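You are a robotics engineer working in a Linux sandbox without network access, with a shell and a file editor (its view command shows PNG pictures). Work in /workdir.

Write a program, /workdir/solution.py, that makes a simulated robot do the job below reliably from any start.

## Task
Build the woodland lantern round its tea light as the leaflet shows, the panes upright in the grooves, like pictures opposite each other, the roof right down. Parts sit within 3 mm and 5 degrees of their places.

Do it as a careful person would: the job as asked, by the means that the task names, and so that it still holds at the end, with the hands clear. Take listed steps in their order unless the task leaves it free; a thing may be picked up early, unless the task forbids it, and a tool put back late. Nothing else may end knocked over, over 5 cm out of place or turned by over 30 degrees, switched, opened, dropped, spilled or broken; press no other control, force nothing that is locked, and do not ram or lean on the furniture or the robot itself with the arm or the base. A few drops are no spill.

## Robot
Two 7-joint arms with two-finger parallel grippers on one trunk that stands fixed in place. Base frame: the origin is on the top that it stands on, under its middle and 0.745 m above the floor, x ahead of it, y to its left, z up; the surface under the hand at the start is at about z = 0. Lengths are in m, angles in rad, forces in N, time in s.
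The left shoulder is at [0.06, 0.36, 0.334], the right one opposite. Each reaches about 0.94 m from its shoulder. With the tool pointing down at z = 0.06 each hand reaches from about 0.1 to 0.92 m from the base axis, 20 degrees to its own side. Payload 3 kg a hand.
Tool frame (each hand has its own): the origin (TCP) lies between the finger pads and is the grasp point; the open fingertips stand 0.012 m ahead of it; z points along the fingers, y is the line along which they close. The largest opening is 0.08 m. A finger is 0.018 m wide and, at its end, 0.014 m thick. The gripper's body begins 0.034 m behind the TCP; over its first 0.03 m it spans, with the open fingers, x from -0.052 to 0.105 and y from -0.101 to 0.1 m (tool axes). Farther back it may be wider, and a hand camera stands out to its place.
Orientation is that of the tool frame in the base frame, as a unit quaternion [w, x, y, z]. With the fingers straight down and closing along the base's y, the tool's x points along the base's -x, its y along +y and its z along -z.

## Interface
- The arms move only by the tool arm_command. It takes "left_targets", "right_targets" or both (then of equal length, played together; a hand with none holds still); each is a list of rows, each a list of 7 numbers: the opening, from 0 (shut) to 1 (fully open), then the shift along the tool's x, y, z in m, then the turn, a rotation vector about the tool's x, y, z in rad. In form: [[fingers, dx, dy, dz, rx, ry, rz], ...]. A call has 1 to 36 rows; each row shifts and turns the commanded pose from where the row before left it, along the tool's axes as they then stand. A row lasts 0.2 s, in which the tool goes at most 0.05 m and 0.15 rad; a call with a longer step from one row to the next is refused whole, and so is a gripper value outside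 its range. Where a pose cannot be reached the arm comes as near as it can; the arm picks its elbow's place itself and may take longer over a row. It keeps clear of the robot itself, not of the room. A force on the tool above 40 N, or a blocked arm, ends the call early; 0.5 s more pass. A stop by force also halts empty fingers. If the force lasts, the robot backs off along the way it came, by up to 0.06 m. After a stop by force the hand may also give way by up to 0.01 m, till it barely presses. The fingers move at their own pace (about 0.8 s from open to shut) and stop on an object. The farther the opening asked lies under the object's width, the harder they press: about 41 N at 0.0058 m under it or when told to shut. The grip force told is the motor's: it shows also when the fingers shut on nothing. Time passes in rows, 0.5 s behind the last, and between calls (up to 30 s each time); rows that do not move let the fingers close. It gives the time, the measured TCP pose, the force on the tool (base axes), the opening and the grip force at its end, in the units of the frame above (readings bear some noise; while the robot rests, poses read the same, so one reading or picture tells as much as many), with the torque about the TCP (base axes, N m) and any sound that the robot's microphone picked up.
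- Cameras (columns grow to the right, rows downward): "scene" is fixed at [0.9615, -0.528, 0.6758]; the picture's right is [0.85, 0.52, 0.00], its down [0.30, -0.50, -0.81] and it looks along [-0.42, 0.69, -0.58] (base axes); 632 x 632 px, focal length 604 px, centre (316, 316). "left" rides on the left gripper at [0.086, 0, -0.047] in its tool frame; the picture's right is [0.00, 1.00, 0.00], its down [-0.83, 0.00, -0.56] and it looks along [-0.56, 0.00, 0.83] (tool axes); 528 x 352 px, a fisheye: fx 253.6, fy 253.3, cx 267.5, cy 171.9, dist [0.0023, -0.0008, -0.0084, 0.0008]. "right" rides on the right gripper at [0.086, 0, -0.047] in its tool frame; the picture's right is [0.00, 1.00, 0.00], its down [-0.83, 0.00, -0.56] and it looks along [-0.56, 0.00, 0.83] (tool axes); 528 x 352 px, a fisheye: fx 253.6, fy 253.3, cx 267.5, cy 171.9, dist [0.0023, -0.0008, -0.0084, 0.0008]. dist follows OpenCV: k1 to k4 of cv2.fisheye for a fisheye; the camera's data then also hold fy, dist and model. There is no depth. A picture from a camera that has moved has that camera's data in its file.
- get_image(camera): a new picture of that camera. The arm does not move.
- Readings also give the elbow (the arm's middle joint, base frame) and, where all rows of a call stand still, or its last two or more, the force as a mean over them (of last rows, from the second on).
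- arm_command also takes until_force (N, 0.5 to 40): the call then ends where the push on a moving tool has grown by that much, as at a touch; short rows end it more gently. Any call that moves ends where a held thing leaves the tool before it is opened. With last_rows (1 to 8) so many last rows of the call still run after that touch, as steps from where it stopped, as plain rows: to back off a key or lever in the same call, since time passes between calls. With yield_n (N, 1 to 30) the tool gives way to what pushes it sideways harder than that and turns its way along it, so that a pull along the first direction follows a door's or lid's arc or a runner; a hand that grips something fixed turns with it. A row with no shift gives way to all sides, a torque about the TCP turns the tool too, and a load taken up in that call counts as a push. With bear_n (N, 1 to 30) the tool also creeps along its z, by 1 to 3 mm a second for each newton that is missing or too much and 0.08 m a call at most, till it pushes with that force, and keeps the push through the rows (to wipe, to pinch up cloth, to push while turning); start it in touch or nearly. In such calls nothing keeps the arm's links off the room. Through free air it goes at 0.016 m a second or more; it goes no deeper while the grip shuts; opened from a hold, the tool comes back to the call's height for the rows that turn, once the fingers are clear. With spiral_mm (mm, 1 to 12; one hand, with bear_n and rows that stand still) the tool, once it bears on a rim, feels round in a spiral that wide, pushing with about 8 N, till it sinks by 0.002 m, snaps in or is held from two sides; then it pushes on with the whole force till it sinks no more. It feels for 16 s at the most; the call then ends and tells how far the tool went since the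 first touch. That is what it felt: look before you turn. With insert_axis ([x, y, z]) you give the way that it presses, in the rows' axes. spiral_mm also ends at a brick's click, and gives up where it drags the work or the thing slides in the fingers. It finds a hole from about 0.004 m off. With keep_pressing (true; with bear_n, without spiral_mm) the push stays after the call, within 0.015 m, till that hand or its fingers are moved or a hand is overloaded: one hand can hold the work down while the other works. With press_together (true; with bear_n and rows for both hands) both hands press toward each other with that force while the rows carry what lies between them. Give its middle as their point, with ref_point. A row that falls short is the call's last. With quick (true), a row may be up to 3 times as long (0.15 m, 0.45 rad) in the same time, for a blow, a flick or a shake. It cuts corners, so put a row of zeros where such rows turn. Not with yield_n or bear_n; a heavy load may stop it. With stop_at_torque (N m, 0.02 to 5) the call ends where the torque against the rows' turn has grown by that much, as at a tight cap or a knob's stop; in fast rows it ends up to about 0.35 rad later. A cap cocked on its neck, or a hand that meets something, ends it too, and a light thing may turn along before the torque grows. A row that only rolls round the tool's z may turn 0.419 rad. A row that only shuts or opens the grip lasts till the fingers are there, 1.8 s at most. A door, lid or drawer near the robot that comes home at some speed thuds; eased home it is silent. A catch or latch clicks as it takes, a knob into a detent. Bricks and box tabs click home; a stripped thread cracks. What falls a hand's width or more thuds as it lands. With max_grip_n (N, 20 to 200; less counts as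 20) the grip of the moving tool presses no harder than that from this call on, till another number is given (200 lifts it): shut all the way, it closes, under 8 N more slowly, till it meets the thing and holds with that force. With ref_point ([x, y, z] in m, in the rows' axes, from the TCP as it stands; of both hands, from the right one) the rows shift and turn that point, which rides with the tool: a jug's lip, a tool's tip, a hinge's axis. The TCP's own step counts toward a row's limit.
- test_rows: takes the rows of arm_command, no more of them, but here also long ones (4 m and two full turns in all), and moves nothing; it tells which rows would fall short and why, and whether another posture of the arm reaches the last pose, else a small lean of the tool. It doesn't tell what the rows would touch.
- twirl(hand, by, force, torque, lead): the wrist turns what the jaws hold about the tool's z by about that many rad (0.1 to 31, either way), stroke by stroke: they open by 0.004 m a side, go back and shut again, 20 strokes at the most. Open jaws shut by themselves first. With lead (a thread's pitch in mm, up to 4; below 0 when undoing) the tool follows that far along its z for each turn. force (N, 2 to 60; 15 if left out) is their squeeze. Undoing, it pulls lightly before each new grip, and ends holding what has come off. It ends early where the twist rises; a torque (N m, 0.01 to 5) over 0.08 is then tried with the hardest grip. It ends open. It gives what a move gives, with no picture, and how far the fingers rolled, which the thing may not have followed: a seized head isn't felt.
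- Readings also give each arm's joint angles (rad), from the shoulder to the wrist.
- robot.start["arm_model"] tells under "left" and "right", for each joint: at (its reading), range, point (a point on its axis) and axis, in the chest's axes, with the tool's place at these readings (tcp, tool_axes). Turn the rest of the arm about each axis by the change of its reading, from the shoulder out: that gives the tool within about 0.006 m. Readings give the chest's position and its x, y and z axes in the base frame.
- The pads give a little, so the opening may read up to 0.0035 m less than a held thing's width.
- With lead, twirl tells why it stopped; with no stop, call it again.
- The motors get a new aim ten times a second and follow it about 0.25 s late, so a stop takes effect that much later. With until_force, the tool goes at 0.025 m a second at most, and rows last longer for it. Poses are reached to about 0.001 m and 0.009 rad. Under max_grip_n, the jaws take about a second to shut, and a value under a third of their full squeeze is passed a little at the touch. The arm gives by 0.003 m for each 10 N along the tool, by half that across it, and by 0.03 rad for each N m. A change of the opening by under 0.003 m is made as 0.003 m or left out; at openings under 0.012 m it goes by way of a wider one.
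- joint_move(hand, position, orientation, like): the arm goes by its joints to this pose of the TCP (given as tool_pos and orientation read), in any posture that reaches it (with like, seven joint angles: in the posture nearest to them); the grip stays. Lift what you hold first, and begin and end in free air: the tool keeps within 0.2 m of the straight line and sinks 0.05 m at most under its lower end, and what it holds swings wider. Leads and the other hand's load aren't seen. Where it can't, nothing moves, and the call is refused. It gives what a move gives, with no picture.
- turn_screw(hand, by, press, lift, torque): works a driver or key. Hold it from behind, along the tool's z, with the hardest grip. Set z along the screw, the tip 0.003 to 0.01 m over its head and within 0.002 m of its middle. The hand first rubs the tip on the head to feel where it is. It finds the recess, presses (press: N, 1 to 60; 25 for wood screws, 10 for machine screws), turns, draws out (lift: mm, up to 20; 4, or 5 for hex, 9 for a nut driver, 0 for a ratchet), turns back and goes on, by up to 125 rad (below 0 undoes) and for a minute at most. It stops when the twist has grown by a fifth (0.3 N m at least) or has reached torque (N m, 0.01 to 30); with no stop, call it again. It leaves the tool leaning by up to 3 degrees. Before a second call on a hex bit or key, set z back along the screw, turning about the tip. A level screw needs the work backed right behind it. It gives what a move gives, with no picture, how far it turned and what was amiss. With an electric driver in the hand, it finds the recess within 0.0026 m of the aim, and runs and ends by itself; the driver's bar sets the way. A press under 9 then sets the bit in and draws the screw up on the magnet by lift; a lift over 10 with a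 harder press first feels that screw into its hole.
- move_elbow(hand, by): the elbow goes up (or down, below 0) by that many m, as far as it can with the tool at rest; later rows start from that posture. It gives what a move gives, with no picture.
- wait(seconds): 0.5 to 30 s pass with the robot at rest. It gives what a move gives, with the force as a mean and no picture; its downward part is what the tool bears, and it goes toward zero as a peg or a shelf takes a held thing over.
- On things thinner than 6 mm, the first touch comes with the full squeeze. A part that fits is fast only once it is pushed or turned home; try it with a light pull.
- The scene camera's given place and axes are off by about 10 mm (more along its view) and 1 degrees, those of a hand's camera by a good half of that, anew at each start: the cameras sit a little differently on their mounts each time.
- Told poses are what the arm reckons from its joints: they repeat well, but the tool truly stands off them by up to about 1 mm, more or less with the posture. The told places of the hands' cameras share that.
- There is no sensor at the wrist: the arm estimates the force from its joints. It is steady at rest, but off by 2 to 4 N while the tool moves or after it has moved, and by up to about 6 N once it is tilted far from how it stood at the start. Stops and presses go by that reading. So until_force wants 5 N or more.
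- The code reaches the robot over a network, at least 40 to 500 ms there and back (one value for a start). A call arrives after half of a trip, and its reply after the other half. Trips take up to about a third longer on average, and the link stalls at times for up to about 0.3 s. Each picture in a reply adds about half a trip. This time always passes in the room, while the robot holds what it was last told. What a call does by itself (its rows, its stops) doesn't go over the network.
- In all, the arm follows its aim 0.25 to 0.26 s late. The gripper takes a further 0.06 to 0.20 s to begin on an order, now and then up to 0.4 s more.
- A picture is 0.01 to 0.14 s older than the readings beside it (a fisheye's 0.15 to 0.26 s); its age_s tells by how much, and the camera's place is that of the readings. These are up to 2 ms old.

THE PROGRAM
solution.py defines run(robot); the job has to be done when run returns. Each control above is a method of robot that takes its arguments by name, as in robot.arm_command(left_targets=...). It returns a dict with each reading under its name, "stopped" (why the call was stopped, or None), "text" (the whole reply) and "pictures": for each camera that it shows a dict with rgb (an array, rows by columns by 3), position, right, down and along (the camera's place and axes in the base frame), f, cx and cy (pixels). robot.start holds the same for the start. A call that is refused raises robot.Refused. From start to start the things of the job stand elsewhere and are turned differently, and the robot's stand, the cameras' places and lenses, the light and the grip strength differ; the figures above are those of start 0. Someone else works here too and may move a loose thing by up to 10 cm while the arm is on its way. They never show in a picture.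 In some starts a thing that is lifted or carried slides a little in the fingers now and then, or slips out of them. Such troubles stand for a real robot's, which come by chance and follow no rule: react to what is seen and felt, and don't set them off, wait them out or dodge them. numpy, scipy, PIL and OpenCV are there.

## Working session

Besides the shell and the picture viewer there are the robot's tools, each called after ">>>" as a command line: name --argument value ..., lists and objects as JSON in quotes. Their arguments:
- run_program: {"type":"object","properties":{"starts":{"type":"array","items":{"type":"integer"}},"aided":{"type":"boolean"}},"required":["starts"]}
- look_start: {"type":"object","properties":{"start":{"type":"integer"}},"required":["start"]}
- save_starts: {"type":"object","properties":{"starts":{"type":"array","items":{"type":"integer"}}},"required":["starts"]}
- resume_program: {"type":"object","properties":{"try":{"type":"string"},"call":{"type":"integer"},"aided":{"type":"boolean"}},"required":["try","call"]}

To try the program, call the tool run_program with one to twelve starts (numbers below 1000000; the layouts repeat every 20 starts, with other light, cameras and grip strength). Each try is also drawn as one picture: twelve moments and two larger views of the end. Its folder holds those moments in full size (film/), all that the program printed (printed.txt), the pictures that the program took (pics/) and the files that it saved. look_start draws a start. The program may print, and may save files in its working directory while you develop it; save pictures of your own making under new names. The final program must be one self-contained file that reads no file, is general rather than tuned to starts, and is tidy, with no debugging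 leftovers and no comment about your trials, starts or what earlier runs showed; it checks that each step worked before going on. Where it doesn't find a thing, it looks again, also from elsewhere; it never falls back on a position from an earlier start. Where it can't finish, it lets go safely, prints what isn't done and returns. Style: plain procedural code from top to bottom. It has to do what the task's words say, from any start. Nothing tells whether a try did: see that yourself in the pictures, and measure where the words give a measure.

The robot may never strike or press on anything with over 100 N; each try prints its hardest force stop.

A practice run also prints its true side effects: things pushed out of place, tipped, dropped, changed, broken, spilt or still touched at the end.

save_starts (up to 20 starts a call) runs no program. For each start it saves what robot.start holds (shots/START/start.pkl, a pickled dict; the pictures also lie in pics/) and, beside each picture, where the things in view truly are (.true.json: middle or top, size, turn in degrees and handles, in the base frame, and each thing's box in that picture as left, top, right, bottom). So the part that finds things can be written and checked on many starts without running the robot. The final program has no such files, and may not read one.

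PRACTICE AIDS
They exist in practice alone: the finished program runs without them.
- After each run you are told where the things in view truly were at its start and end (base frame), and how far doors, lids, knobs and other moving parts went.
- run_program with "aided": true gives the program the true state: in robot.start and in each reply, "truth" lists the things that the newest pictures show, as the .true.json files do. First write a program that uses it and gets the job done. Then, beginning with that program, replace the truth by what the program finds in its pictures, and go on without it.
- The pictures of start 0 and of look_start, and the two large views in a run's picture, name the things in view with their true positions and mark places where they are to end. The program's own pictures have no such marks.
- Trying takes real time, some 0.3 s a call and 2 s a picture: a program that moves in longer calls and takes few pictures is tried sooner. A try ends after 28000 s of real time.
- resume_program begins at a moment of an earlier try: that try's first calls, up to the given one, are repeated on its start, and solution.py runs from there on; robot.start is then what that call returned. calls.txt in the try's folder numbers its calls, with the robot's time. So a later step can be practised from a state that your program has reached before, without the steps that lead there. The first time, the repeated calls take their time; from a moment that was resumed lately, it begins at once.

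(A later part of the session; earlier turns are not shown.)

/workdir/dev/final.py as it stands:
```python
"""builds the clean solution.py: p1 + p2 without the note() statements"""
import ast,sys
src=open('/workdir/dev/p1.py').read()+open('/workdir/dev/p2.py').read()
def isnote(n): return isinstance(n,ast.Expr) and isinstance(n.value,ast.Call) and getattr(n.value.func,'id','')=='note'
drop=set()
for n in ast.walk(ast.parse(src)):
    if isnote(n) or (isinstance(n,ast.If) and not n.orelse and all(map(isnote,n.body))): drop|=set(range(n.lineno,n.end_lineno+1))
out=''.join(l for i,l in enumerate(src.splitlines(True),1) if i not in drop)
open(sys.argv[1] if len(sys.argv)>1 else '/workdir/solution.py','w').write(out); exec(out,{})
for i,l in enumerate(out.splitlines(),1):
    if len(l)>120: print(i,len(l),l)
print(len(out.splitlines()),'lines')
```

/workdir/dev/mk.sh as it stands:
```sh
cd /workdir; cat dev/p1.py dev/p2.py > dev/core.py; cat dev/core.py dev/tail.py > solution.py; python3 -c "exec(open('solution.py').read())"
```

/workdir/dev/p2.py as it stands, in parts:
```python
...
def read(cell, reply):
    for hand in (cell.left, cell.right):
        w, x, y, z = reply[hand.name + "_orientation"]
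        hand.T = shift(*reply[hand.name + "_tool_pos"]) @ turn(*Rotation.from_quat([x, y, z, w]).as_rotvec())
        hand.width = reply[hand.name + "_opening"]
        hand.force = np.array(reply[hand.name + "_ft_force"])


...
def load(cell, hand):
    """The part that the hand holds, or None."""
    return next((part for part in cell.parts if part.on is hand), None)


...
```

>>> run_program --starts '[100,101,102,103,104,105,106,107,108,109]'

```text
start 100: the program ran to its end; ended at 520 s after 362 calls; force stops 0; side effects: none; picture: runs/030_start100/film.png
truly, at the start (base frame, m): electric tea light middle [0.667, 0.159, 0.028], turned 166.0 degrees; grooved post middle [0.41, 0.196, 0.059], turned 90.0 degrees; grooved post middle [0.41, 0.242, 0.059], turned 90.0 degrees; grooved post middle [0.41, 0.288, 0.059], turned 90.0 degrees; grooved post middle [0.41, 0.334, 0.059], turned 90.0 degrees; fir pane middle [0.415, -0.115, 0.05], turned 90.0 degrees; toadstool pane middle [0.415, -0.22, 0.05], turned 90.0 degrees; toadstool pane middle [0.51, -0.115, 0.05], turned 90.0 degrees; fir pane middle [0.51, -0.22, 0.05], turned 90.0 degrees; lantern roof middle [0.555, 0.374, 0.036], turned 161.0 degrees; lantern foot middle [0.49, 0.05, 0.019], turned 90.0 degrees; lantern kit board middle [0.525, 0.05, 0.012], turned 90.0 degrees; lantern leaflet middle [0.231, 0.014, 0.133], turned 87.0 degrees
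truly, at the end (base frame, m): grooved post middle [0.453, 0.01, 0.065], turned -180.0 degrees; grooved post middle [0.453, 0.09, 0.065], turned -180.0 degrees; grooved post middle [0.533, 0.01, 0.065], turned 180.0 degrees; grooved post middle [0.533, 0.09, 0.065], turned 90.0 degrees; toadstool pane middle [0.494, 0.09, 0.07], turned 0.0 degrees; toadstool pane middle [0.493, 0.01, 0.07], turned 0.0 degrees; fir pane middle [0.533, 0.05, 0.07], turned 89.0 degrees; lantern roof middle [0.493, 0.05, 0.135], turned -90.0 degrees; lantern foot middle [0.493, 0.05, 0.019], turned 90.0 degrees; lantern kit board middle [0.525, 0.05, 0.012], turned 90.0 degrees; lantern leaflet middle [0.231, 0.014, 0.133], turned 87.0 degrees
Setback with the roof: stopped in row 11 (left hand): the held thing left the tool; the commanded pose is now the measured one.
The lantern is built.

start 101: the program ran to its end; ended at 430 s after 312 calls; force stops 0; side effects: none; picture: runs/030_start101/film.png
truly, at the start (base frame, m): electric tea light middle [0.61, 0.152, 0.028], turned -55.0 degrees; grooved post middle [0.41, 0.196, 0.059], turned 90.0 degrees; grooved post middle [0.41, 0.242, 0.059], turned 90.0 degrees; grooved post middle [0.41, 0.288, 0.059], turned 90.0 degrees; grooved post middle [0.41, 0.334, 0.059], turned 90.0 degrees; fir pane middle [0.415, -0.115, 0.05], turned 90.0 degrees; toadstool pane middle [0.415, -0.22, 0.05], turned 90.0 degrees; toadstool pane middle [0.51, -0.115, 0.05], turned 90.0 degrees; fir pane middle [0.51, -0.22, 0.05], turned 90.0 degrees; lantern roof middle [0.569, 0.382, 0.036], turned 71.0 degrees; lantern foot middle [0.49, 0.05, 0.019], turned 90.0 degrees; lantern kit board middle [0.525, 0.05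, 0.012], turned 90.0 degrees; lantern leaflet middle [0.238, 0.039, 0.133], turned 85.0 degrees
truly, at the end (base frame, m): grooved post middle [0.45, 0.01, 0.065], turned -180.0 degrees; grooved post middle [0.45, 0.09, 0.065], turned 180.0 degrees; grooved post middle [0.53, 0.01, 0.065], turned 180.0 degrees; grooved post middle [0.53, 0.09, 0.065], turned 90.0 degrees; toadstool pane middle [0.491, 0.01, 0.07], turned 0.0 degrees; fir pane middle [0.53, 0.05, 0.07], turned 90.0 degrees; lantern roof middle [0.49, 0.05, 0.135], turned 90.0 degrees; lantern foot middle [0.49, 0.05, 0.019], turned 90.0 degrees; lantern kit board middle [0.525, 0.05, 0.012], turned 90.0 degrees; lantern leaflet middle [0.238, 0.039, 0.133], turned 85.0 degrees
The lantern is built.

start 102: the program ran to its end; ended at 662 s after 359 calls; force stops 0; side effects: none; picture: runs/030_start102/film.png
truly, at the start (base frame, m): electric tea light middle [0.696, 0.191, 0.028], turned -111.0 degrees; grooved post middle [0.46, 0.196, 0.059], turned 90.0 degrees; grooved post middle [0.46, 0.242, 0.059], turned 90.0 degrees; grooved post middle [0.46, 0.288, 0.059], turned 90.0 degrees; grooved post middle [0.46, 0.334, 0.059], turned 90.0 degrees; fir pane middle [0.465, -0.115, 0.05], turned 90.0 degrees; toadstool pane middle [0.465, -0.22, 0.05], turned 90.0 degrees; toadstool pane middle [0.56, -0.115, 0.05], turned 90.0 degrees; fir pane middle [0.56, -0.22, 0.05], turned 90.0 degrees; lantern roof middle [0.631, 0.346, 0.036], turned 98.0 degrees; lantern foot middle [0.54, 0.05, 0.019], turned 90.0 degrees; lantern kit board middle [0.575, 0.05, 0.012], turned 90.0 degrees; lantern leaflet middle [0.294, 0.081, 0.133], turned 88.0 degrees
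truly, at the end (base frame, m): grooved post middle [0.499, 0.009, 0.065], turned 180.0 degrees; grooved post middle [0.499, 0.089, 0.065], turned 180.0 degrees; grooved post middle [0.579, 0.009, 0.065], turned 180.0 degrees; grooved post middle [0.58, 0.089, 0.065], turned 90.0 degrees; fir pane middle [0.499, 0.049, 0.07], turned 90.0 degrees; toadstool pane middle [0.54, 0.089, 0.07], turned 0.0 degrees; toadstool pane middle [0.539, 0.009, 0.07], turned 0.0 degrees; fir pane middle [0.579, 0.049, 0.07], turned 90.0 degrees; lantern roof middle [0.539, 0.049, 0.135], turned 89.0 degrees; lantern leaflet middle [0.294, 0.081, 0.133], turned 88.0 degrees; lantern foot middle [0.539, 0.049, 0.019], turned 90.0 degrees; lantern kit board middle [0.575, 0.05, 0.012], turned 90.0 degrees
Setback with the roof: stopped in row 8 (left hand): the held thing left the tool; the commanded pose is now the measured one.
The lantern is built.

start 103: the program ran to its end; ended at 527 s after 300 calls; force stops 0; side effects: none; picture: runs/030_start103/film.png
truly, at the start (base frame, m): electric tea light middle [0.578, 0.217, 0.028], turned 100.0 degrees; grooved post middle [0.36, 0.196, 0.059], turned 90.0 degrees; grooved post middle [0.36, 0.242, 0.059], turned 90.0 degrees; grooved post middle [0.36, 0.288, 0.059], turned 90.0 degrees; grooved post middle [0.36, 0.334, 0.059], turned 90.0 degrees; fir pane middle [0.365, -0.115, 0.05], turned 90.0 degrees; toadstool pane middle [0.365, -0.22, 0.05], turned 90.0 degrees; toadstool pane middle [0.46, -0.115, 0.05], turned 90.0 degrees; fir pane middle [0.46, -0.22, 0.05], turned 90.0 degrees; lantern roof middle [0.45, 0.328, 0.036], turned -77.0 degrees; lantern foot middle [0.44, 0.05, 0.019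], turned 90.0 degrees; lantern kit board middle [0.475, 0.05, 0.012], turned 90.0 degrees
truly, at the end (base frame, m): grooved post middle [0.401, 0.01, 0.065], turned -180.0 degrees; grooved post middle [0.4, 0.089, 0.065], turned -179.0 degrees; grooved post middle [0.481, 0.01, 0.065], turned -179.0 degrees; grooved post middle [0.48, 0.09, 0.065], turned 91.0 degrees; toadstool pane middle [0.44, 0.09, 0.07], turned 1.0 degrees; toadstool pane middle [0.441, 0.01, 0.07], turned 1.0 degrees; fir pane middle [0.481, 0.05, 0.07], turned 90.0 degrees; lantern roof middle [0.44, 0.05, 0.135], turned 1.0 degrees; lantern foot middle [0.441, 0.05, 0.019], turned 91.0 degrees; lantern kit board middle [0.475, 0.05, 0.012], turned 90.0 degrees; lantern leaflet middle [0.189, -0.027, 0.133], turned 95.0 degrees
The lantern is built.

start 104: the program ran to its end; ended at 450 s after 305 calls; force stops 0; side effects: none; picture: runs/030_start104/film.png
truly, at the start (base frame, m): electric tea light middle [0.665, 0.186, 0.028], turned -130.0 degrees; grooved post middle [0.41, 0.146, 0.059], turned 90.0 degrees; grooved post middle [0.41, 0.192, 0.059], turned 90.0 degrees; grooved post middle [0.41, 0.238, 0.059], turned 90.0 degrees; grooved post middle [0.41, 0.284, 0.059], turned 90.0 degrees; fir pane middle [0.415, -0.165, 0.05], turned 90.0 degrees; toadstool pane middle [0.415, -0.27, 0.05], turned 90.0 degrees; toadstool pane middle [0.51, -0.165, 0.05], turned 90.0 degrees; fir pane middle [0.51, -0.27, 0.05], turned 90.0 degrees; lantern roof middle [0.557, 0.344, 0.036], turned -151.0 degrees; lantern foot middle [0.49, 0.0, 0.019], turned 90.0 degrees; lantern kit board middle [0.525, 0.0, 0.012], turned 90.0 degrees; lantern leaflet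 middle [0.241, 0.041, 0.133], turned 89.0 degrees
truly, at the end (base frame, m): grooved post middle [0.448, -0.045, 0.065], turned 180.0 degrees; grooved post middle [0.528, -0.045, 0.065], turned 180.0 degrees; grooved post middle [0.528, 0.035, 0.065], turned 90.0 degrees; toadstool pane middle [0.488, -0.044, 0.07], turned 0.0 degrees; fir pane middle [0.528, -0.005, 0.07], turned 90.0 degrees; lantern roof middle [0.488, -0.005, 0.135], turned -90.0 degrees; lantern foot middle [0.488, -0.005, 0.019], turned 90.0 degrees; lantern leaflet middle [0.241, 0.041, 0.133], turned 89.0 degrees; lantern kit board middle [0.525, 0.0, 0.012], turned 90.0 degrees
The lantern is built.

start 105: the program ran to its end; ended at 443 s after 318 calls; force stops 0; side effects: none; picture: runs/030_start105/film.png
truly, at the start (base frame, m): electric tea light middle [0.695, 0.136, 0.028], turned -99.0 degrees; grooved post middle [0.46, 0.096, 0.059], turned 90.0 degrees; grooved post middle [0.46, 0.142, 0.059], turned 90.0 degrees; grooved post middle [0.46, 0.188, 0.059], turned 90.0 degrees; grooved post middle [0.46, 0.234, 0.059], turned 90.0 degrees; fir pane middle [0.465, -0.215, 0.05], turned 90.0 degrees; toadstool pane middle [0.465, -0.32, 0.05], turned 90.0 degrees; toadstool pane middle [0.56, -0.215, 0.05], turned 90.0 degrees; fir pane middle [0.56, -0.32, 0.05], turned 90.0 degrees; lantern roof middle [0.576, 0.208, 0.036], turned -91.0 degrees; lantern foot middle [0.54, -0.05, 0.019], turned 90.0 degrees; lantern leaflet middle [0.297, -0.173, 0.133], turned 91.0 degrees; lantern kit board middle [0.575, -0.05, 0.012], turned 90.0 degrees
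truly, at the end (base frame, m): grooved post middle [0.5, -0.09, 0.065], turned -179.0 degrees; grooved post middle [0.499, -0.011, 0.065], turned -179.0 degrees; grooved post middle [0.58, -0.09, 0.065], turned -180.0 degrees; grooved post middle [0.58, -0.01, 0.065], turned 91.0 degrees; fir pane middle [0.5, -0.051, 0.07], turned 91.0 degrees; toadstool pane middle [0.54, -0.01, 0.07], turned 1.0 degrees; toadstool pane middle [0.54, -0.09, 0.07], turned 1.0 degrees; fir pane middle [0.58, -0.05, 0.07], turned 91.0 degrees; lantern roof middle [0.54, -0.051, 0.135], turned -89.0 degrees; lantern leaflet middle [0.297, -0.173, 0.133], turned 91.0 degrees; lantern foot middle [0.54, -0.05, 0.019], turned 91.0 degrees; lantern kit board middle [0.575, -0.05, 0.012], turned 90.0 degrees
The lantern is built.

start 106: the program ran to its end; ended at 456 s after 312 calls; force stops 0; side effects: none; picture: runs/030_start106/film.png
truly, at the start (base frame, m): electric tea light middle [0.68, 0.186, 0.028], turned 48.0 degrees; grooved post middle [0.46, 0.246, 0.059], turned 90.0 degrees; grooved post middle [0.46, 0.292, 0.059], turned 90.0 degrees; grooved post middle [0.46, 0.338, 0.059], turned 90.0 degrees; grooved post middle [0.46, 0.384, 0.059], turned 90.0 degrees; fir pane middle [0.465, -0.065, 0.05], turned 90.0 degrees; toadstool pane middle [0.465, -0.17, 0.05], turned 90.0 degrees; toadstool pane middle [0.56, -0.065, 0.05], turned 90.0 degrees; fir pane middle [0.56, -0.17, 0.05], turned 90.0 degrees; lantern roof middle [0.573, 0.351, 0.036], turned -30.0 degrees; lantern foot middle [0.54, 0.1, 0.019], turned 90.0 degrees; lantern kit board middle [0.575, 0.1, 0.012], turned 90.0 degrees; lantern leaflet middle [0.279, 0.064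, 0.133], turned 92.0 degrees
truly, at the end (base frame, m): grooved post middle [0.501, 0.06, 0.065], turned -180.0 degrees; grooved post middle [0.5, 0.14, 0.065], turned -180.0 degrees; grooved post middle [0.581, 0.061, 0.065], turned -180.0 degrees; grooved post middle [0.58, 0.141, 0.065], turned 90.0 degrees; fir pane middle [0.5, 0.1, 0.07], turned 90.0 degrees; toadstool pane middle [0.541, 0.061, 0.07], turned 0.0 degrees; fir pane middle [0.58, 0.101, 0.07], turned 90.0 degrees; lantern roof middle [0.54, 0.101, 0.135], turned 1.0 degrees; lantern leaflet middle [0.279, 0.064, 0.133], turned 92.0 degrees; lantern foot middle [0.54, 0.1, 0.019], turned 90.0 degrees; lantern kit board middle [0.575, 0.1, 0.012], turned 90.0 degrees
The lantern is built.

start 107: the program ran to its end; ended at 515 s after 294 calls; force stops 0; side effects: none; picture: runs/030_start107/film.png
truly, at the start (base frame, m): electric tea light middle [0.651, 0.213, 0.028], turned -156.0 degrees; grooved post middle [0.41, 0.196, 0.059], turned 90.0 degrees; grooved post middle [0.41, 0.242, 0.059], turned 90.0 degrees; grooved post middle [0.41, 0.288, 0.059], turned 90.0 degrees; grooved post middle [0.41, 0.334, 0.059], turned 90.0 degrees; fir pane middle [0.415, -0.115, 0.05], turned 90.0 degrees; toadstool pane middle [0.415, -0.22, 0.05], turned 90.0 degrees; toadstool pane middle [0.51, -0.115, 0.05], turned 90.0 degrees; fir pane middle [0.51, -0.22, 0.05], turned 90.0 degrees; lantern roof middle [0.513, 0.277, 0.036], turned 16.0 degrees; lantern foot middle [0.49, 0.05, 0.019], turned 90.0 degrees; lantern kit board middle [0.525, 0.05, 0.012], turned 90.0 degrees; lantern leaflet middle [0.244, 0.038, 0.133], turned 93.0 degrees
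truly, at the end (base frame, m): grooved post middle [0.452, 0.009, 0.065], turned -179.0 degrees; grooved post middle [0.45, 0.089, 0.065], turned -179.0 degrees; grooved post middle [0.532, 0.01, 0.065], turned -179.0 degrees; grooved post middle [0.53, 0.09, 0.065], turned 92.0 degrees; toadstool pane middle [0.491, 0.009, 0.07], turned 1.0 degrees; lantern roof middle [0.491, 0.05, 0.135], turned 91.0 degrees; lantern foot middle [0.491, 0.05, 0.019], turned 91.0 degrees; lantern kit board middle [0.525, 0.05, 0.012], turned 90.0 degrees; lantern leaflet middle [0.244, 0.038, 0.133], turned 93.0 degrees
The lantern is built.

start 108: the program ran to its end; ended at 580 s after 317 calls; force stops 0; side effects: none; picture: runs/030_start108/film.png
truly, at the start (base frame, m): electric tea light middle [0.714, 0.175, 0.028], turned -58.0 degrees; grooved post middle [0.46, 0.146, 0.059], turned 90.0 degrees; grooved post middle [0.46, 0.192, 0.059], turned 90.0 degrees; grooved post middle [0.46, 0.238, 0.059], turned 90.0 degrees; grooved post middle [0.46, 0.284, 0.059], turned 90.0 degrees; fir pane middle [0.465, -0.165, 0.05], turned 90.0 degrees; toadstool pane middle [0.465, -0.27, 0.05], turned 90.0 degrees; toadstool pane middle [0.56, -0.165, 0.05], turned 90.0 degrees; fir pane middle [0.56, -0.27, 0.05], turned 90.0 degrees; lantern roof middle [0.602, 0.308, 0.036], turned -142.0 degrees; lantern foot middle [0.54, 0.0, 0.019], turned 90.0 degrees; lantern kit board middle [0.575, 0.0, 0.012], turned 90.0 degrees; lantern leaflet middle [0.284, -0.025, 0.133], turned 86.0 degrees
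truly, at the end (base frame, m): grooved post middle [0.5, -0.039, 0.065], turned 180.0 degrees; grooved post middle [0.501, 0.041, 0.065], turned 180.0 degrees; grooved post middle [0.58, -0.04, 0.065], turned -180.0 degrees; grooved post middle [0.58, 0.04, 0.065], turned 90.0 degrees; fir pane middle [0.5, 0.0, 0.07], turned 90.0 degrees; toadstool pane middle [0.54, -0.04, 0.07], turned 0.0 degrees; fir pane middle [0.58, 0.0, 0.07], turned 90.0 degrees; lantern roof middle [0.542, 0.0, 0.135], turned -90.0 degrees; lantern leaflet middle [0.284, -0.025, 0.133], turned 86.0 degrees; lantern foot middle [0.54, 0.001, 0.019], turned 90.0 degrees; lantern kit board middle [0.575, 0.0, 0.012], turned 90.0 degrees
The lantern is built.

start 109: the program ran to its end; ended at 509 s after 314 calls; force stops 0; side effects: none; picture: runs/030_start109/film.png
truly, at the start (base frame, m): electric tea light middle [0.717, 0.107, 0.028], turned 168.0 degrees; grooved post middle [0.46, 0.146, 0.059], turned 90.0 degrees; grooved post middle [0.46, 0.192, 0.059], turned 90.0 degrees; grooved post middle [0.46, 0.238, 0.059], turned 90.0 degrees; grooved post middle [0.46, 0.284, 0.059], turned 90.0 degrees; fir pane middle [0.465, -0.165, 0.05], turned 90.0 degrees; toadstool pane middle [0.465, -0.27, 0.05], turned 90.0 degrees; toadstool pane middle [0.56, -0.165, 0.05], turned 90.0 degrees; fir pane middle [0.56, -0.27, 0.05], turned 90.0 degrees; lantern roof middle [0.606, 0.261, 0.036], turned -59.0 degrees; lantern foot middle [0.54, 0.0, 0.019], turned 90.0 degrees; lantern kit board middle [0.575, 0.0, 0.012], turned 90.0 degrees; lantern leaflet middle [0.292, -0.1, 0.133], turned 90.0 degrees
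truly, at the end (base frame, m): grooved post middle [0.499, -0.041, 0.065], turned 179.0 degrees; grooved post middle [0.5, 0.039, 0.065], turned 179.0 degrees; grooved post middle [0.579, -0.041, 0.065], turned 180.0 degrees; grooved post middle [0.58, 0.038, 0.065], turned 89.0 degrees; fir pane middle [0.5, -0.001, 0.07], turned 89.0 degrees; toadstool pane middle [0.539, -0.042, 0.07], turned 0.0 degrees; fir pane middle [0.58, -0.001, 0.07], turned 89.0 degrees; lantern roof middle [0.54, -0.002, 0.135], turned -1.0 degrees; lantern leaflet middle [0.292, -0.1, 0.133], turned 90.0 degrees; lantern foot middle [0.54, -0.001, 0.019], turned 90.0 degrees; lantern kit board middle [0.575, 0.0, 0.012], turned 90.0 degrees
The lantern is built.
```

```bash
cd /workdir; ls runs/030_start107 runs/030_start107/film; ls runs/030_start107/pics | tail -24 | tr '\n' ' '; cat dev/moved.py; cat dev/endv.py
```

```text
runs/030_start107:
calls.txt
film
film.png
pics
printed.txt
solution.py

runs/030_start107/film:
00_0s.png
01_35s.png
02_60s.png
03_111s.png
04_135s.png
05_167s.png
06_199s.png
07_248s.png
08_293s.png
09_362s.png
10_429s.png
11_515s.png
291_left.json 291_left.png 301_right.json 301_right.png 302_left.json 302_left.png 305_left.json 305_left.png 312_left.json 312_left.png 313_right.json 313_right.png 315_left.json 315_left.png 316_right.json 316_right.png 318_left.json 318_left.png 319_right.json 319_right.png 329_left.json 329_left.png 330_right.json 330_right.png import sys,glob,pickle,numpy as np
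for d in sorted(sum([glob.glob(f'/workdir/runs/{a}*') for a in sys.argv[1:]],[])):
    L=pickle.load(open(d+'/log.pkl','rb')); last={}; held=False; out=[]
    for i,(k,kw,r) in enumerate(L):
        for t in r.get('truth') or []:
            n=t['name']
            if n in('electric tea light','lantern roof','lantern foot','lantern leaflet','lantern kit board'):
                c=np.array(t['centre'])
                if n in last and np.linalg.norm(c-last[n])>.006 and abs(c[2]-last[n][2])<.003 and c[2]<.04+('leaf' in n): out.append((i,n,last[n].tolist(),c.tolist()))
                last[n]=c
    if out: print(d[14:],out)
exec(open('/workdir/dev/dv.py').read())
ims=[]
for run in sys.argv[1:]:
    X=Rerun(run); L=open(f'/workdir/runs/{run}/log.txt').read().splitlines()
    a=[int(l.split()[0]) for l in L if ' fallen ' in l][-1]; V,T,O=X.get(a)
    c=apply(T[0].T,SHAPES[T[0].name].middle)
    ims+=[crop(v,c,.12,300) for v in V[:3]]
sheet(ims,6)
```

```bash
cd /workdir && cat > dev/lastpane.py <<'E'
"""the working hand's picture after the last pane is home, for each try of a call"""
import sys,glob,json,cv2,numpy as np,os
ims=[]
for d in sorted(glob.glob(f'/workdir/runs/{sys.argv[1]}_*')):
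    P=sorted(glob.glob(d+'/pics/*.png')); names=[os.path.basename(p) for p in P]
    # pairs right,left belong to the panes
    k=max(i for i in range(len(P)-1) if 'right' in names[i] and 'left' in names[i+1] and int(names[i+1].split('_')[0])==int(names[i].split('_')[0])+1 and json.load(open(P[i][:-3]+'json'))['position'][2]<0.26)
    a,b=(cv2.imread(p) for p in P[k:k+2])
    im=np.hstack([a[90:330,144:384],b[20:260,144:384]]); cv2.putText(im,d[-8:]+' '+names[k][:3],(4,16),0,.55,(0,255,255),2); ims.append(im)
while len(ims)%3: ims.append(ims[0]*0)
cv2.imwrite('/workdir/pics/a.png',np.vstack([np.hstack(ims[k:k+3]) for k in range(0,len(ims),3)]))
E
cat runs/030_start107/pics/301_right.json | head -c 400; python3 dev/lastpane.py 030
```

```text
{"position": [0.4062, -0.0028, 0.2217], "right": [-0.0191, 0.9998, -0.0016], "down": [0.8268, 0.0166, 0.5623], "along": [0.5622, 0.0094, -0.827], "f": 253.6, "cx": 267.5, "cy": 171.9, "fy": 253.3, "dist": [0.0023, -0.0008, -0.0084, 0.0008], "model": "fisheye", "age_s": 0.186}
```

View /workdir/pics/a.png

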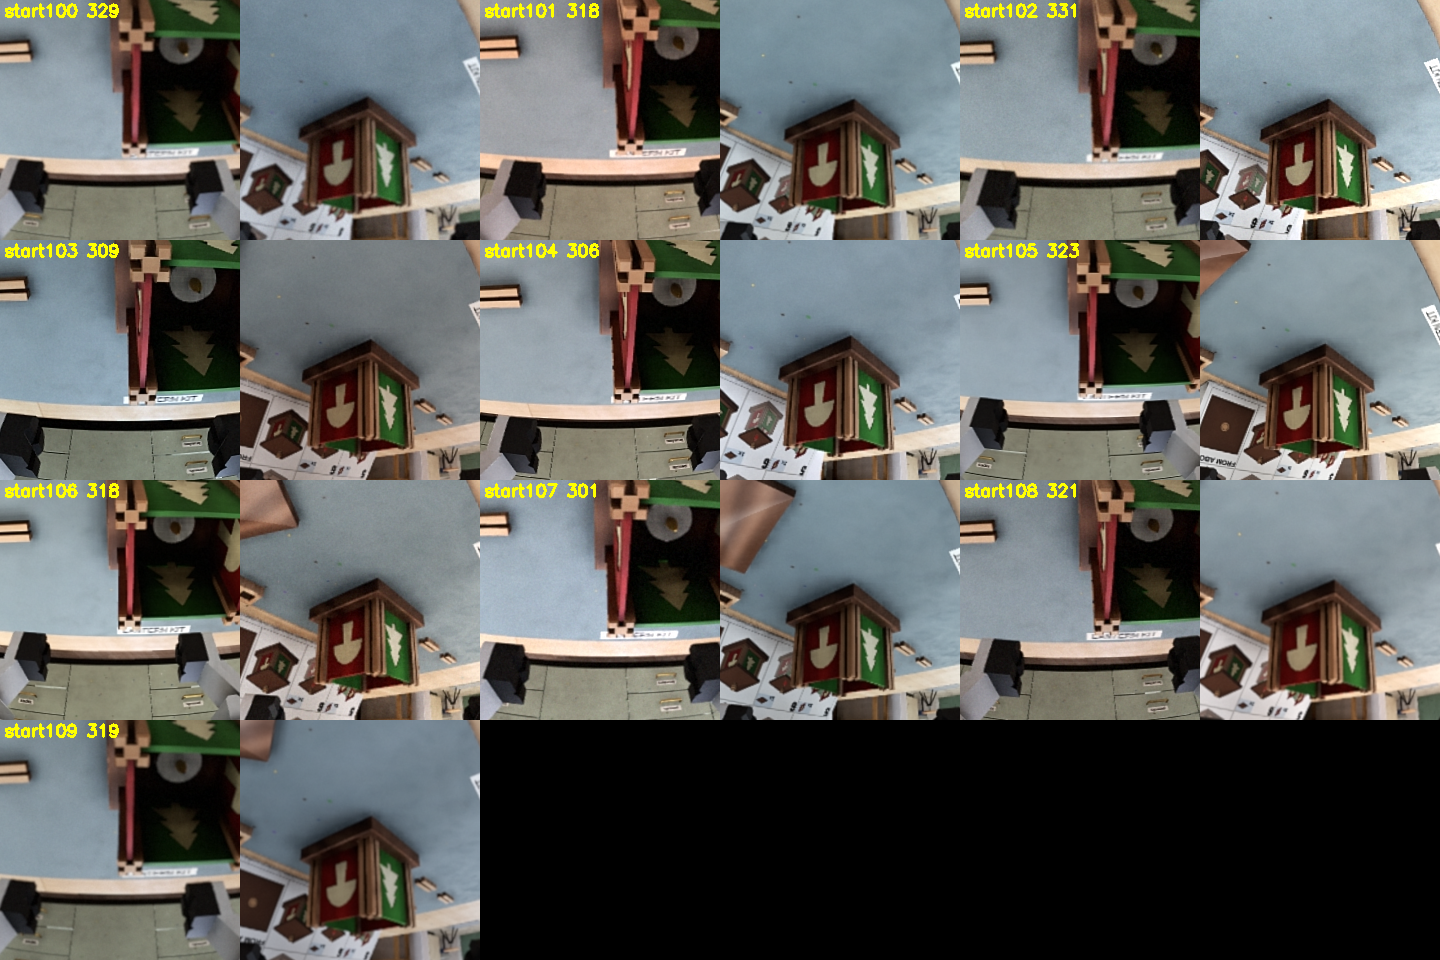

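```bash
cd /workdir && cat > dev/footmove.py <<'E'
import sys,glob,pickle,numpy as np,re,collections
tot=collections.Counter()
for d in sorted(sum([glob.glob(f'/workdir/runs/{a}*') for a in sys.argv[1:]],[])):
    L=pickle.load(open(d+'/log.pkl','rb')); last=None; out=[]; lines=open(d+'/log.txt').read().splitlines()
    ev=[(int(l.split()[0]),l.split()[1:3]) for l in lines if re.match(r'\s*\d+ ',l)]
    first=None
    for i,(k,kw,r) in enumerate(L):
        for t in r.get('truth') or []:
            if t['name']=='lantern foot':
                c=np.array(t['centre'])
                if first is None: first=c
                if last is not None and np.linalg.norm(c-last[1])>.0015:
                    part=[w[0] for a,w in ev if a<=i and w[0] in('post','fir','toadstool','roof','tea')][-1:]
                    out.append((last[0],i,part,((c-last[1])*1e3).round()[:2].tolist(),[w[0] for a,w in ev if last[0]<a<=i+1]))
                last=(i,c)
    print(d[14:],((last[1]-first)*1e3).round()[:2],*out)
E
python3 dev/footmove.py 025 023 022 021 2>&1 | cut -c1-420
```

```text
021_start76 [0. 0.]
021_start77 [ 1. -3.] (47, 48, [], [1.0, -3.0], ['lower'])
022_start78 [0. 0.]
022_start79 [0. 1.]
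022_start80 [1. 1.]
022_start81 [ 0. -1.] (49, 50, ['tea'], [2.0, -1.0], ['slide?', 'gauge', 'line', 'lower'])
022_start82 [ 5. -3.] (327, 328, ['fir'], [2.0, 0.0], ['grip', 'TROUBLE']) (480, 481, ['toadstool'], [3.0, -3.0], ['gauge', 'enter', 'lower'])
022_start83 [0. 0.]
023_start78 [-1.  0.]
023_start80 [0. 0.]
023_start81 [1. 0.]
023_start82 [0. 0.]
023_start83 [-1.  1.]
023_start84 [0. 0.]
025_start86 [ 1. -1.]
025_start87 [-2. -1.]
025_start88 [1. 0.]
025_start89 [ 3. -1.]
025_start91 [-1.  0.]
```

```bash
cd /workdir && sh dev/mk.sh
```

```text
(no output)
```

>>> run_program --starts '[104,100]' --aided true

```text
start 104: the program ran to its end; ended at 547 s after 361 calls; force stops 0; side effects: none; picture: runs/031_start104/film.png
truly, at the start (base frame, m): electric tea light middle [0.665, 0.186, 0.028], turned -130.0 degrees; grooved post middle [0.41, 0.146, 0.059], turned 90.0 degrees; grooved post middle [0.41, 0.192, 0.059], turned 90.0 degrees; grooved post middle [0.41, 0.238, 0.059], turned 90.0 degrees; grooved post middle [0.41, 0.284, 0.059], turned 90.0 degrees; fir pane middle [0.415, -0.165, 0.05], turned 90.0 degrees; toadstool pane middle [0.415, -0.27, 0.05], turned 90.0 degrees; toadstool pane middle [0.51, -0.165, 0.05], turned 90.0 degrees; fir pane middle [0.51, -0.27, 0.05], turned 90.0 degrees; lantern roof middle [0.557, 0.344, 0.036], turned -151.0 degrees; lantern foot middle [0.49, 0.0, 0.019], turned 90.0 degrees; lantern kit board middle [0.525, 0.0, 0.012], turned 90.0 degrees; lantern leaflet middle [0.241, 0.041, 0.133], turned 89.0 degrees
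truly, at the end (base frame, m): grooved post middle [0.452, -0.037, 0.065], turned 180.0 degrees; grooved post middle [0.532, -0.038, 0.065], turned 180.0 degrees; grooved post middle [0.532, 0.042, 0.065], turned 90.0 degrees; toadstool pane middle [0.492, -0.037, 0.07], turned 0.0 degrees; fir pane middle [0.532, 0.002, 0.07], turned 90.0 degrees; lantern roof middle [0.493, 0.002, 0.135], turned -90.0 degrees; lantern foot middle [0.492, 0.002, 0.019], turned 90.0 degrees; lantern leaflet middle [0.241, 0.041, 0.133], turned 89.0 degrees; lantern kit board middle [0.525, 0.0, 0.012], turned 90.0 degrees
360   gauge [1. 1. 0.76 0.51] seat [0.1 0. -0.2 -3.3 3.2 0.8]
The lantern is built.
 calls 362 cpu 81

start 100: the program ran to its end; ended at 476 s after 357 calls; force stops 0; side effects: none; picture: runs/031_start100/film.png
truly, at the start (base frame, m): electric tea light middle [0.667, 0.159, 0.028], turned 166.0 degrees; grooved post middle [0.41, 0.196, 0.059], turned 90.0 degrees; grooved post middle [0.41, 0.242, 0.059], turned 90.0 degrees; grooved post middle [0.41, 0.288, 0.059], turned 90.0 degrees; grooved post middle [0.41, 0.334, 0.059], turned 90.0 degrees; fir pane middle [0.415, -0.115, 0.05], turned 90.0 degrees; toadstool pane middle [0.415, -0.22, 0.05], turned 90.0 degrees; toadstool pane middle [0.51, -0.115, 0.05], turned 90.0 degrees; fir pane middle [0.51, -0.22, 0.05], turned 90.0 degrees; lantern roof middle [0.555, 0.374, 0.036], turned 161.0 degrees; lantern foot middle [0.49, 0.05, 0.019], turned 90.0 degrees; lantern kit board middle [0.525, 0.05, 0.012], turned 90.0 degrees; lantern leaflet middle [0.231, 0.014, 0.133], turned 87.0 degrees
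truly, at the end (base frame, m): grooved post middle [0.45, 0.009, 0.065], turned 180.0 degrees; grooved post middle [0.451, 0.089, 0.065], turned 180.0 degrees; grooved post middle [0.53, 0.009, 0.065], turned 179.0 degrees; grooved post middle [0.53, 0.089, 0.065], turned 90.0 degrees; toadstool pane middle [0.491, 0.089, 0.07], turned 0.0 degrees; toadstool pane middle [0.49, 0.009, 0.07], turned 0.0 degrees; fir pane middle [0.53, 0.049, 0.07], turned 90.0 degrees; lantern roof middle [0.492, 0.048, 0.135], turned 180.0 degrees; lantern foot middle [0.49, 0.049, 0.019], turned 90.0 degrees; lantern kit board middle [0.525, 0.05, 0.012], turned 90.0 degrees; lantern leaflet middle [0.231, 0.014, 0.133], turned 87.0 degrees
356   gauge [0.94 1. 0.77 0.52] seat [0.5 -0.1 -0.2 1.9 0.7 3.7]
The lantern is built.
 calls 358 cpu 84
```

```bash
cd /workdir && cp dev/final_v1.py solution.py; python3 dev/footmove.py 031 | cut -c1-600; sed -n '/tea light left/,/post left/p' runs/031_start104/log.txt | head -20 | cut -c1-170; sed -n '/tea light left/,/post left/p' runs/021_start77/log.txt | head -16 | cut -c1-170
```

```text
031_start100 [ 0. -1.]
031_start104 [2. 2.] (55, 56, ['tea'], [2.0, 3.0], ['lower'])
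 33 tea light left
 33   choose 0 14.0 [-0. -0. -0.52]
 36   look 0.71 [665.8 185.3 8.3]
 39   grip 0.0367 [-0.3 0.1 0.6 -4.1 0.5 0.8] [-1.9 0.6 -0.9]
 43   slide? 36 107/165 126/167 [2.8 -0.3 -0.4 -0.6 -2.1 0. ]
 43   gauge [0.72 0.94 0.71 0.8 ] seat [0.7 -2.1 34. -2.9 5.7 4.6] hand [-0.1 -0.4 1.1 0.3 6.4 0. ]
 46   slide? -50 123/165 90/149 [-11.6 -0.2 3.2 1.1 544. -0.3]
 46   gauge [0.63 0.97 0.73 0.86] seat [-1.9 0. 11.6 -0.9 -36.6 2.5] hand [-1. -0.2 1.2 0.1 -34.2 0. ]
 46   line [1.9 -5.2]
 49   slide? -85 128/168 75/147 [-13.6 -0.2 3.9 0.4 558.5 -0.3]
 49   gauge [0.75 0.94 0.72 0.85] seat [1. 1. 10.5 0.6 -1.9 2.3] hand [-1.2 -0.2 1.3 0.4 -33.3 0. ]
 49   line [1. -3.5]
 52   slide? -58 127/168 88/148 [-12.3 -0.3 3.5 0.9 567.7 -0.5]
 52   gauge [0.71 0.96 0.69 0.81] seat [-0.1 -0.4 11.2 0.9 -3.1 -6.5] hand [-1.1 -0.2 1.3 0.4 -34.2 0. ]
 52   line [0.4 -4.2]
 53   lower 11.2 False [-0.9 1.6 -0.7] [491.3 -0.8 42.8]
 55   slide? -43 111/134 93/141 [5.6 -0.2 -2.5 0.8 -64.5 -0. ]
 55   gauge [0.73 0.92 0.78 0.86] seat [-0.7 -0.7 0.4 0.6 -8.9 -3.9] hand [-1.4 -0.3 1.5 0. -39.6 0. ]
 55   enter 0.7318469665646975 6.4651217987887435
 56   lower 2.4 False [-1.9 1.5 3. ] [491.5 -0.6 41.8]
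```

```bash
cd /workdir && python3 - <<'E'
import pickle,numpy as np
for run,lo,hi in (('031_start104',51,67),('021_start77',44,56)):
    L=pickle.load(open(f'/workdir/runs/{run}/log.pkl','rb'))
    for i in range(lo,hi):
        k,kw,r=L[i]; T={t['name']:t for t in r.get('truth') or []}
        f=T.get('lantern foot'); t=T.get('electric tea light')
        print(i,k[:5],r.get('clock'),f and (f['centre'],f['yaw'],f['tilt']),t and (t['centre'],t['tilt']),r.get('left_tool_pos'),r.get('left_ft_force'),r.get('left_opening'))
E
```

```text
51 get_i None ([0.49, 0.0, 0.019], 90.0, 0) ([0.49, 0.0, 0.052], 2) None None None
52 arm_c 113.1 ([0.49, 0.0, 0.019], 90.0, 0) ([0.49, 0.0, 0.041], 1) [0.4913, -0.0008, 0.0428] [-0.9, 1.6, -0.7] 0.0364
53 get_i None ([0.49, 0.0, 0.019], 90.0, 0) ([0.49, 0.0, 0.041], 1) None None None
54 get_i None ([0.49, 0.0, 0.019], 90.0, 0) ([0.49, 0.0, 0.041], 1) None None None
55 arm_c 115.1 ([0.49, 0.0, 0.019], 90.0, 0) ([0.49, 0.0, 0.041], 0) [0.4915, -0.0006, 0.0418] [-1.9, 1.5, 3.0] 0.0364
56 arm_c 116.2 ([0.492, 0.003, 0.019], 90.0, 0) ([0.492, 0.003, 0.04], 0) [0.4918, -0.0008, 0.0414] [-3.2, 1.5, 4.7] 0.0504
57 arm_c 117.3 ([0.492, 0.003, 0.019], 90.0, 0) ([0.492, 0.003, 0.041], 0) [0.492, -0.001, 0.0799] [-0.1, 1.3, -0.5] 0.0504
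58 arm_c 119.3 ([0.492, 0.003, 0.019], 90.0, 0) ([0.492, 0.003, 0.041], 0) [0.4922, -0.0012, 0.08] [-0.2, 1.0, -1.1] 0.0177
59 arm_c 120.2 ([0.492, 0.003, 0.019], 90.0, 0) ([0.492, 0.003, 0.041], 0) [0.4901, 0.0004, 0.0762] [-0.2, 0.0, -2.5] 0.0177
60 arm_c 122.6 ([0.492, 0.003, 0.019], 90.0, 0) ([0.492, 0.003, 0.04], 0) [0.4909, 0.0003, 0.053] [-2.1, 0.9, -2.4] 0.0177
61 arm_c 123.9 ([0.492, 0.003, 0.019], 90.0, 0) ([0.492, 0.003, 0.041], 0) [0.4909, 0.0012, 0.0942] [-1.1, -1.9, -1.7] 0.0177
62 arm_c 125.2 ([0.492, 0.003, 0.019], 90.0, 0) ([0.492, 0.003, 0.041], 0) [0.4906, 0.0012, 0.1034] [-1.5, -0.5, -1.4] 0.0598
63 get_i None ([0.492, 0.003, 0.019], 90.0, 0) ([0.492, 0.003, 0.041], 0) None None None
64 get_i None ([0.492, 0.003, 0.019], 90.0, 0) ([0.492, 0.003, 0.041], 0) None None None
65 arm_c 129.2 ([0.492, 0.003, 0.019], 90.0, 0) ([0.492, 0.003, 0.041], 0) [0.409, 0.1465, 0.1429] [-0.7, -1.2, -1.0] 0.0276
66 get_i None ([0.492, 0.003, 0.019], 90.0, 0) ([0.492, 0.003, 0.041], 0) None None None
44 get_i None ([0.44, 0.1, 0.019], 90.0, 0) ([0.611, 0.171, 0.028], 0) None None None
45 arm_c 114.8 ([0.44, 0.1, 0.019], 90.0, 0) ([0.611, 0.171, 0.028], 0) [0.4795, 0.3875, 0.3099] [-1.5, -0.8, 1.1] 0.0801
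46 arm_c 115.8 ([0.44, 0.1, 0.019], 90.0, 0) ([0.611, 0.171, 0.028], 0) [0.4795, 0.3873, 0.3099] [-1.6, -0.8, 1.1] 0.0801
47 arm_c 118.0 ([0.44, 0.1, 0.019], 90.0, 0) ([0.611, 0.171, 0.028], 0) [0.4795, 0.3873, 0.3099] [-1.7, -0.8, 1.0] 0.0801
48 arm_c 120.6 ([0.441, 0.097, 0.019], 90.0, 0) ([0.612, 0.168, 0.028], 0) [0.4795, 0.3874, 0.3099] [-1.7, -0.8, 1.2] 0.0801
49 arm_c 121.8 ([0.441, 0.097, 0.019], 90.0, 0) ([0.612, 0.168, 0.028], 0) [0.4796, 0.3873, 0.3098] [-1.7, -0.9, 1.1] 0.0801
50 arm_c 125.2 ([0.441, 0.097, 0.019], 90.0, 0) ([0.612, 0.168, 0.028], 0) [0.4795, 0.3872, 0.3098] [-1.7, -0.7, 1.1] 0.0801
51 get_i None ([0.441, 0.097, 0.019], 90.0, 0) ([0.612, 0.168, 0.028], 0) None None None
52 arm_c 129.6 ([0.441, 0.097, 0.019], 90.0, 0) ([0.612, 0.168, 0.028], 0) [0.4795, 0.3876, 0.3099] [-1.5, -0.5, 0.9] 0.0801
53 arm_c 130.6 ([0.441, 0.097, 0.019], 90.0, 0) ([0.612, 0.168, 0.028], 0) [0.4795, 0.3873, 0.3099] [-1.4, -0.6, 0.9] 0.0801
54 arm_c 132.5 ([0.441, 0.097, 0.019], 90.0, 0) ([0.612, 0.168, 0.028], 0) [0.4795, 0.3873, 0.3099] [-1.3, -0.6, 0.9] 0.0801
55 arm_c 135.9 ([0.441, 0.097, 0.019], 90.0, 0) ([0.612, 0.168, 0.028], 0) [0.4795, 0.3873, 0.3099] [-1.4, -0.7, 1.0] 0.0801
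```

```bash
cd /workdir && python3 dev/final.py && cmp solution.py dev/final_v1.py && echo same
```

```text
1453 lines
same
```

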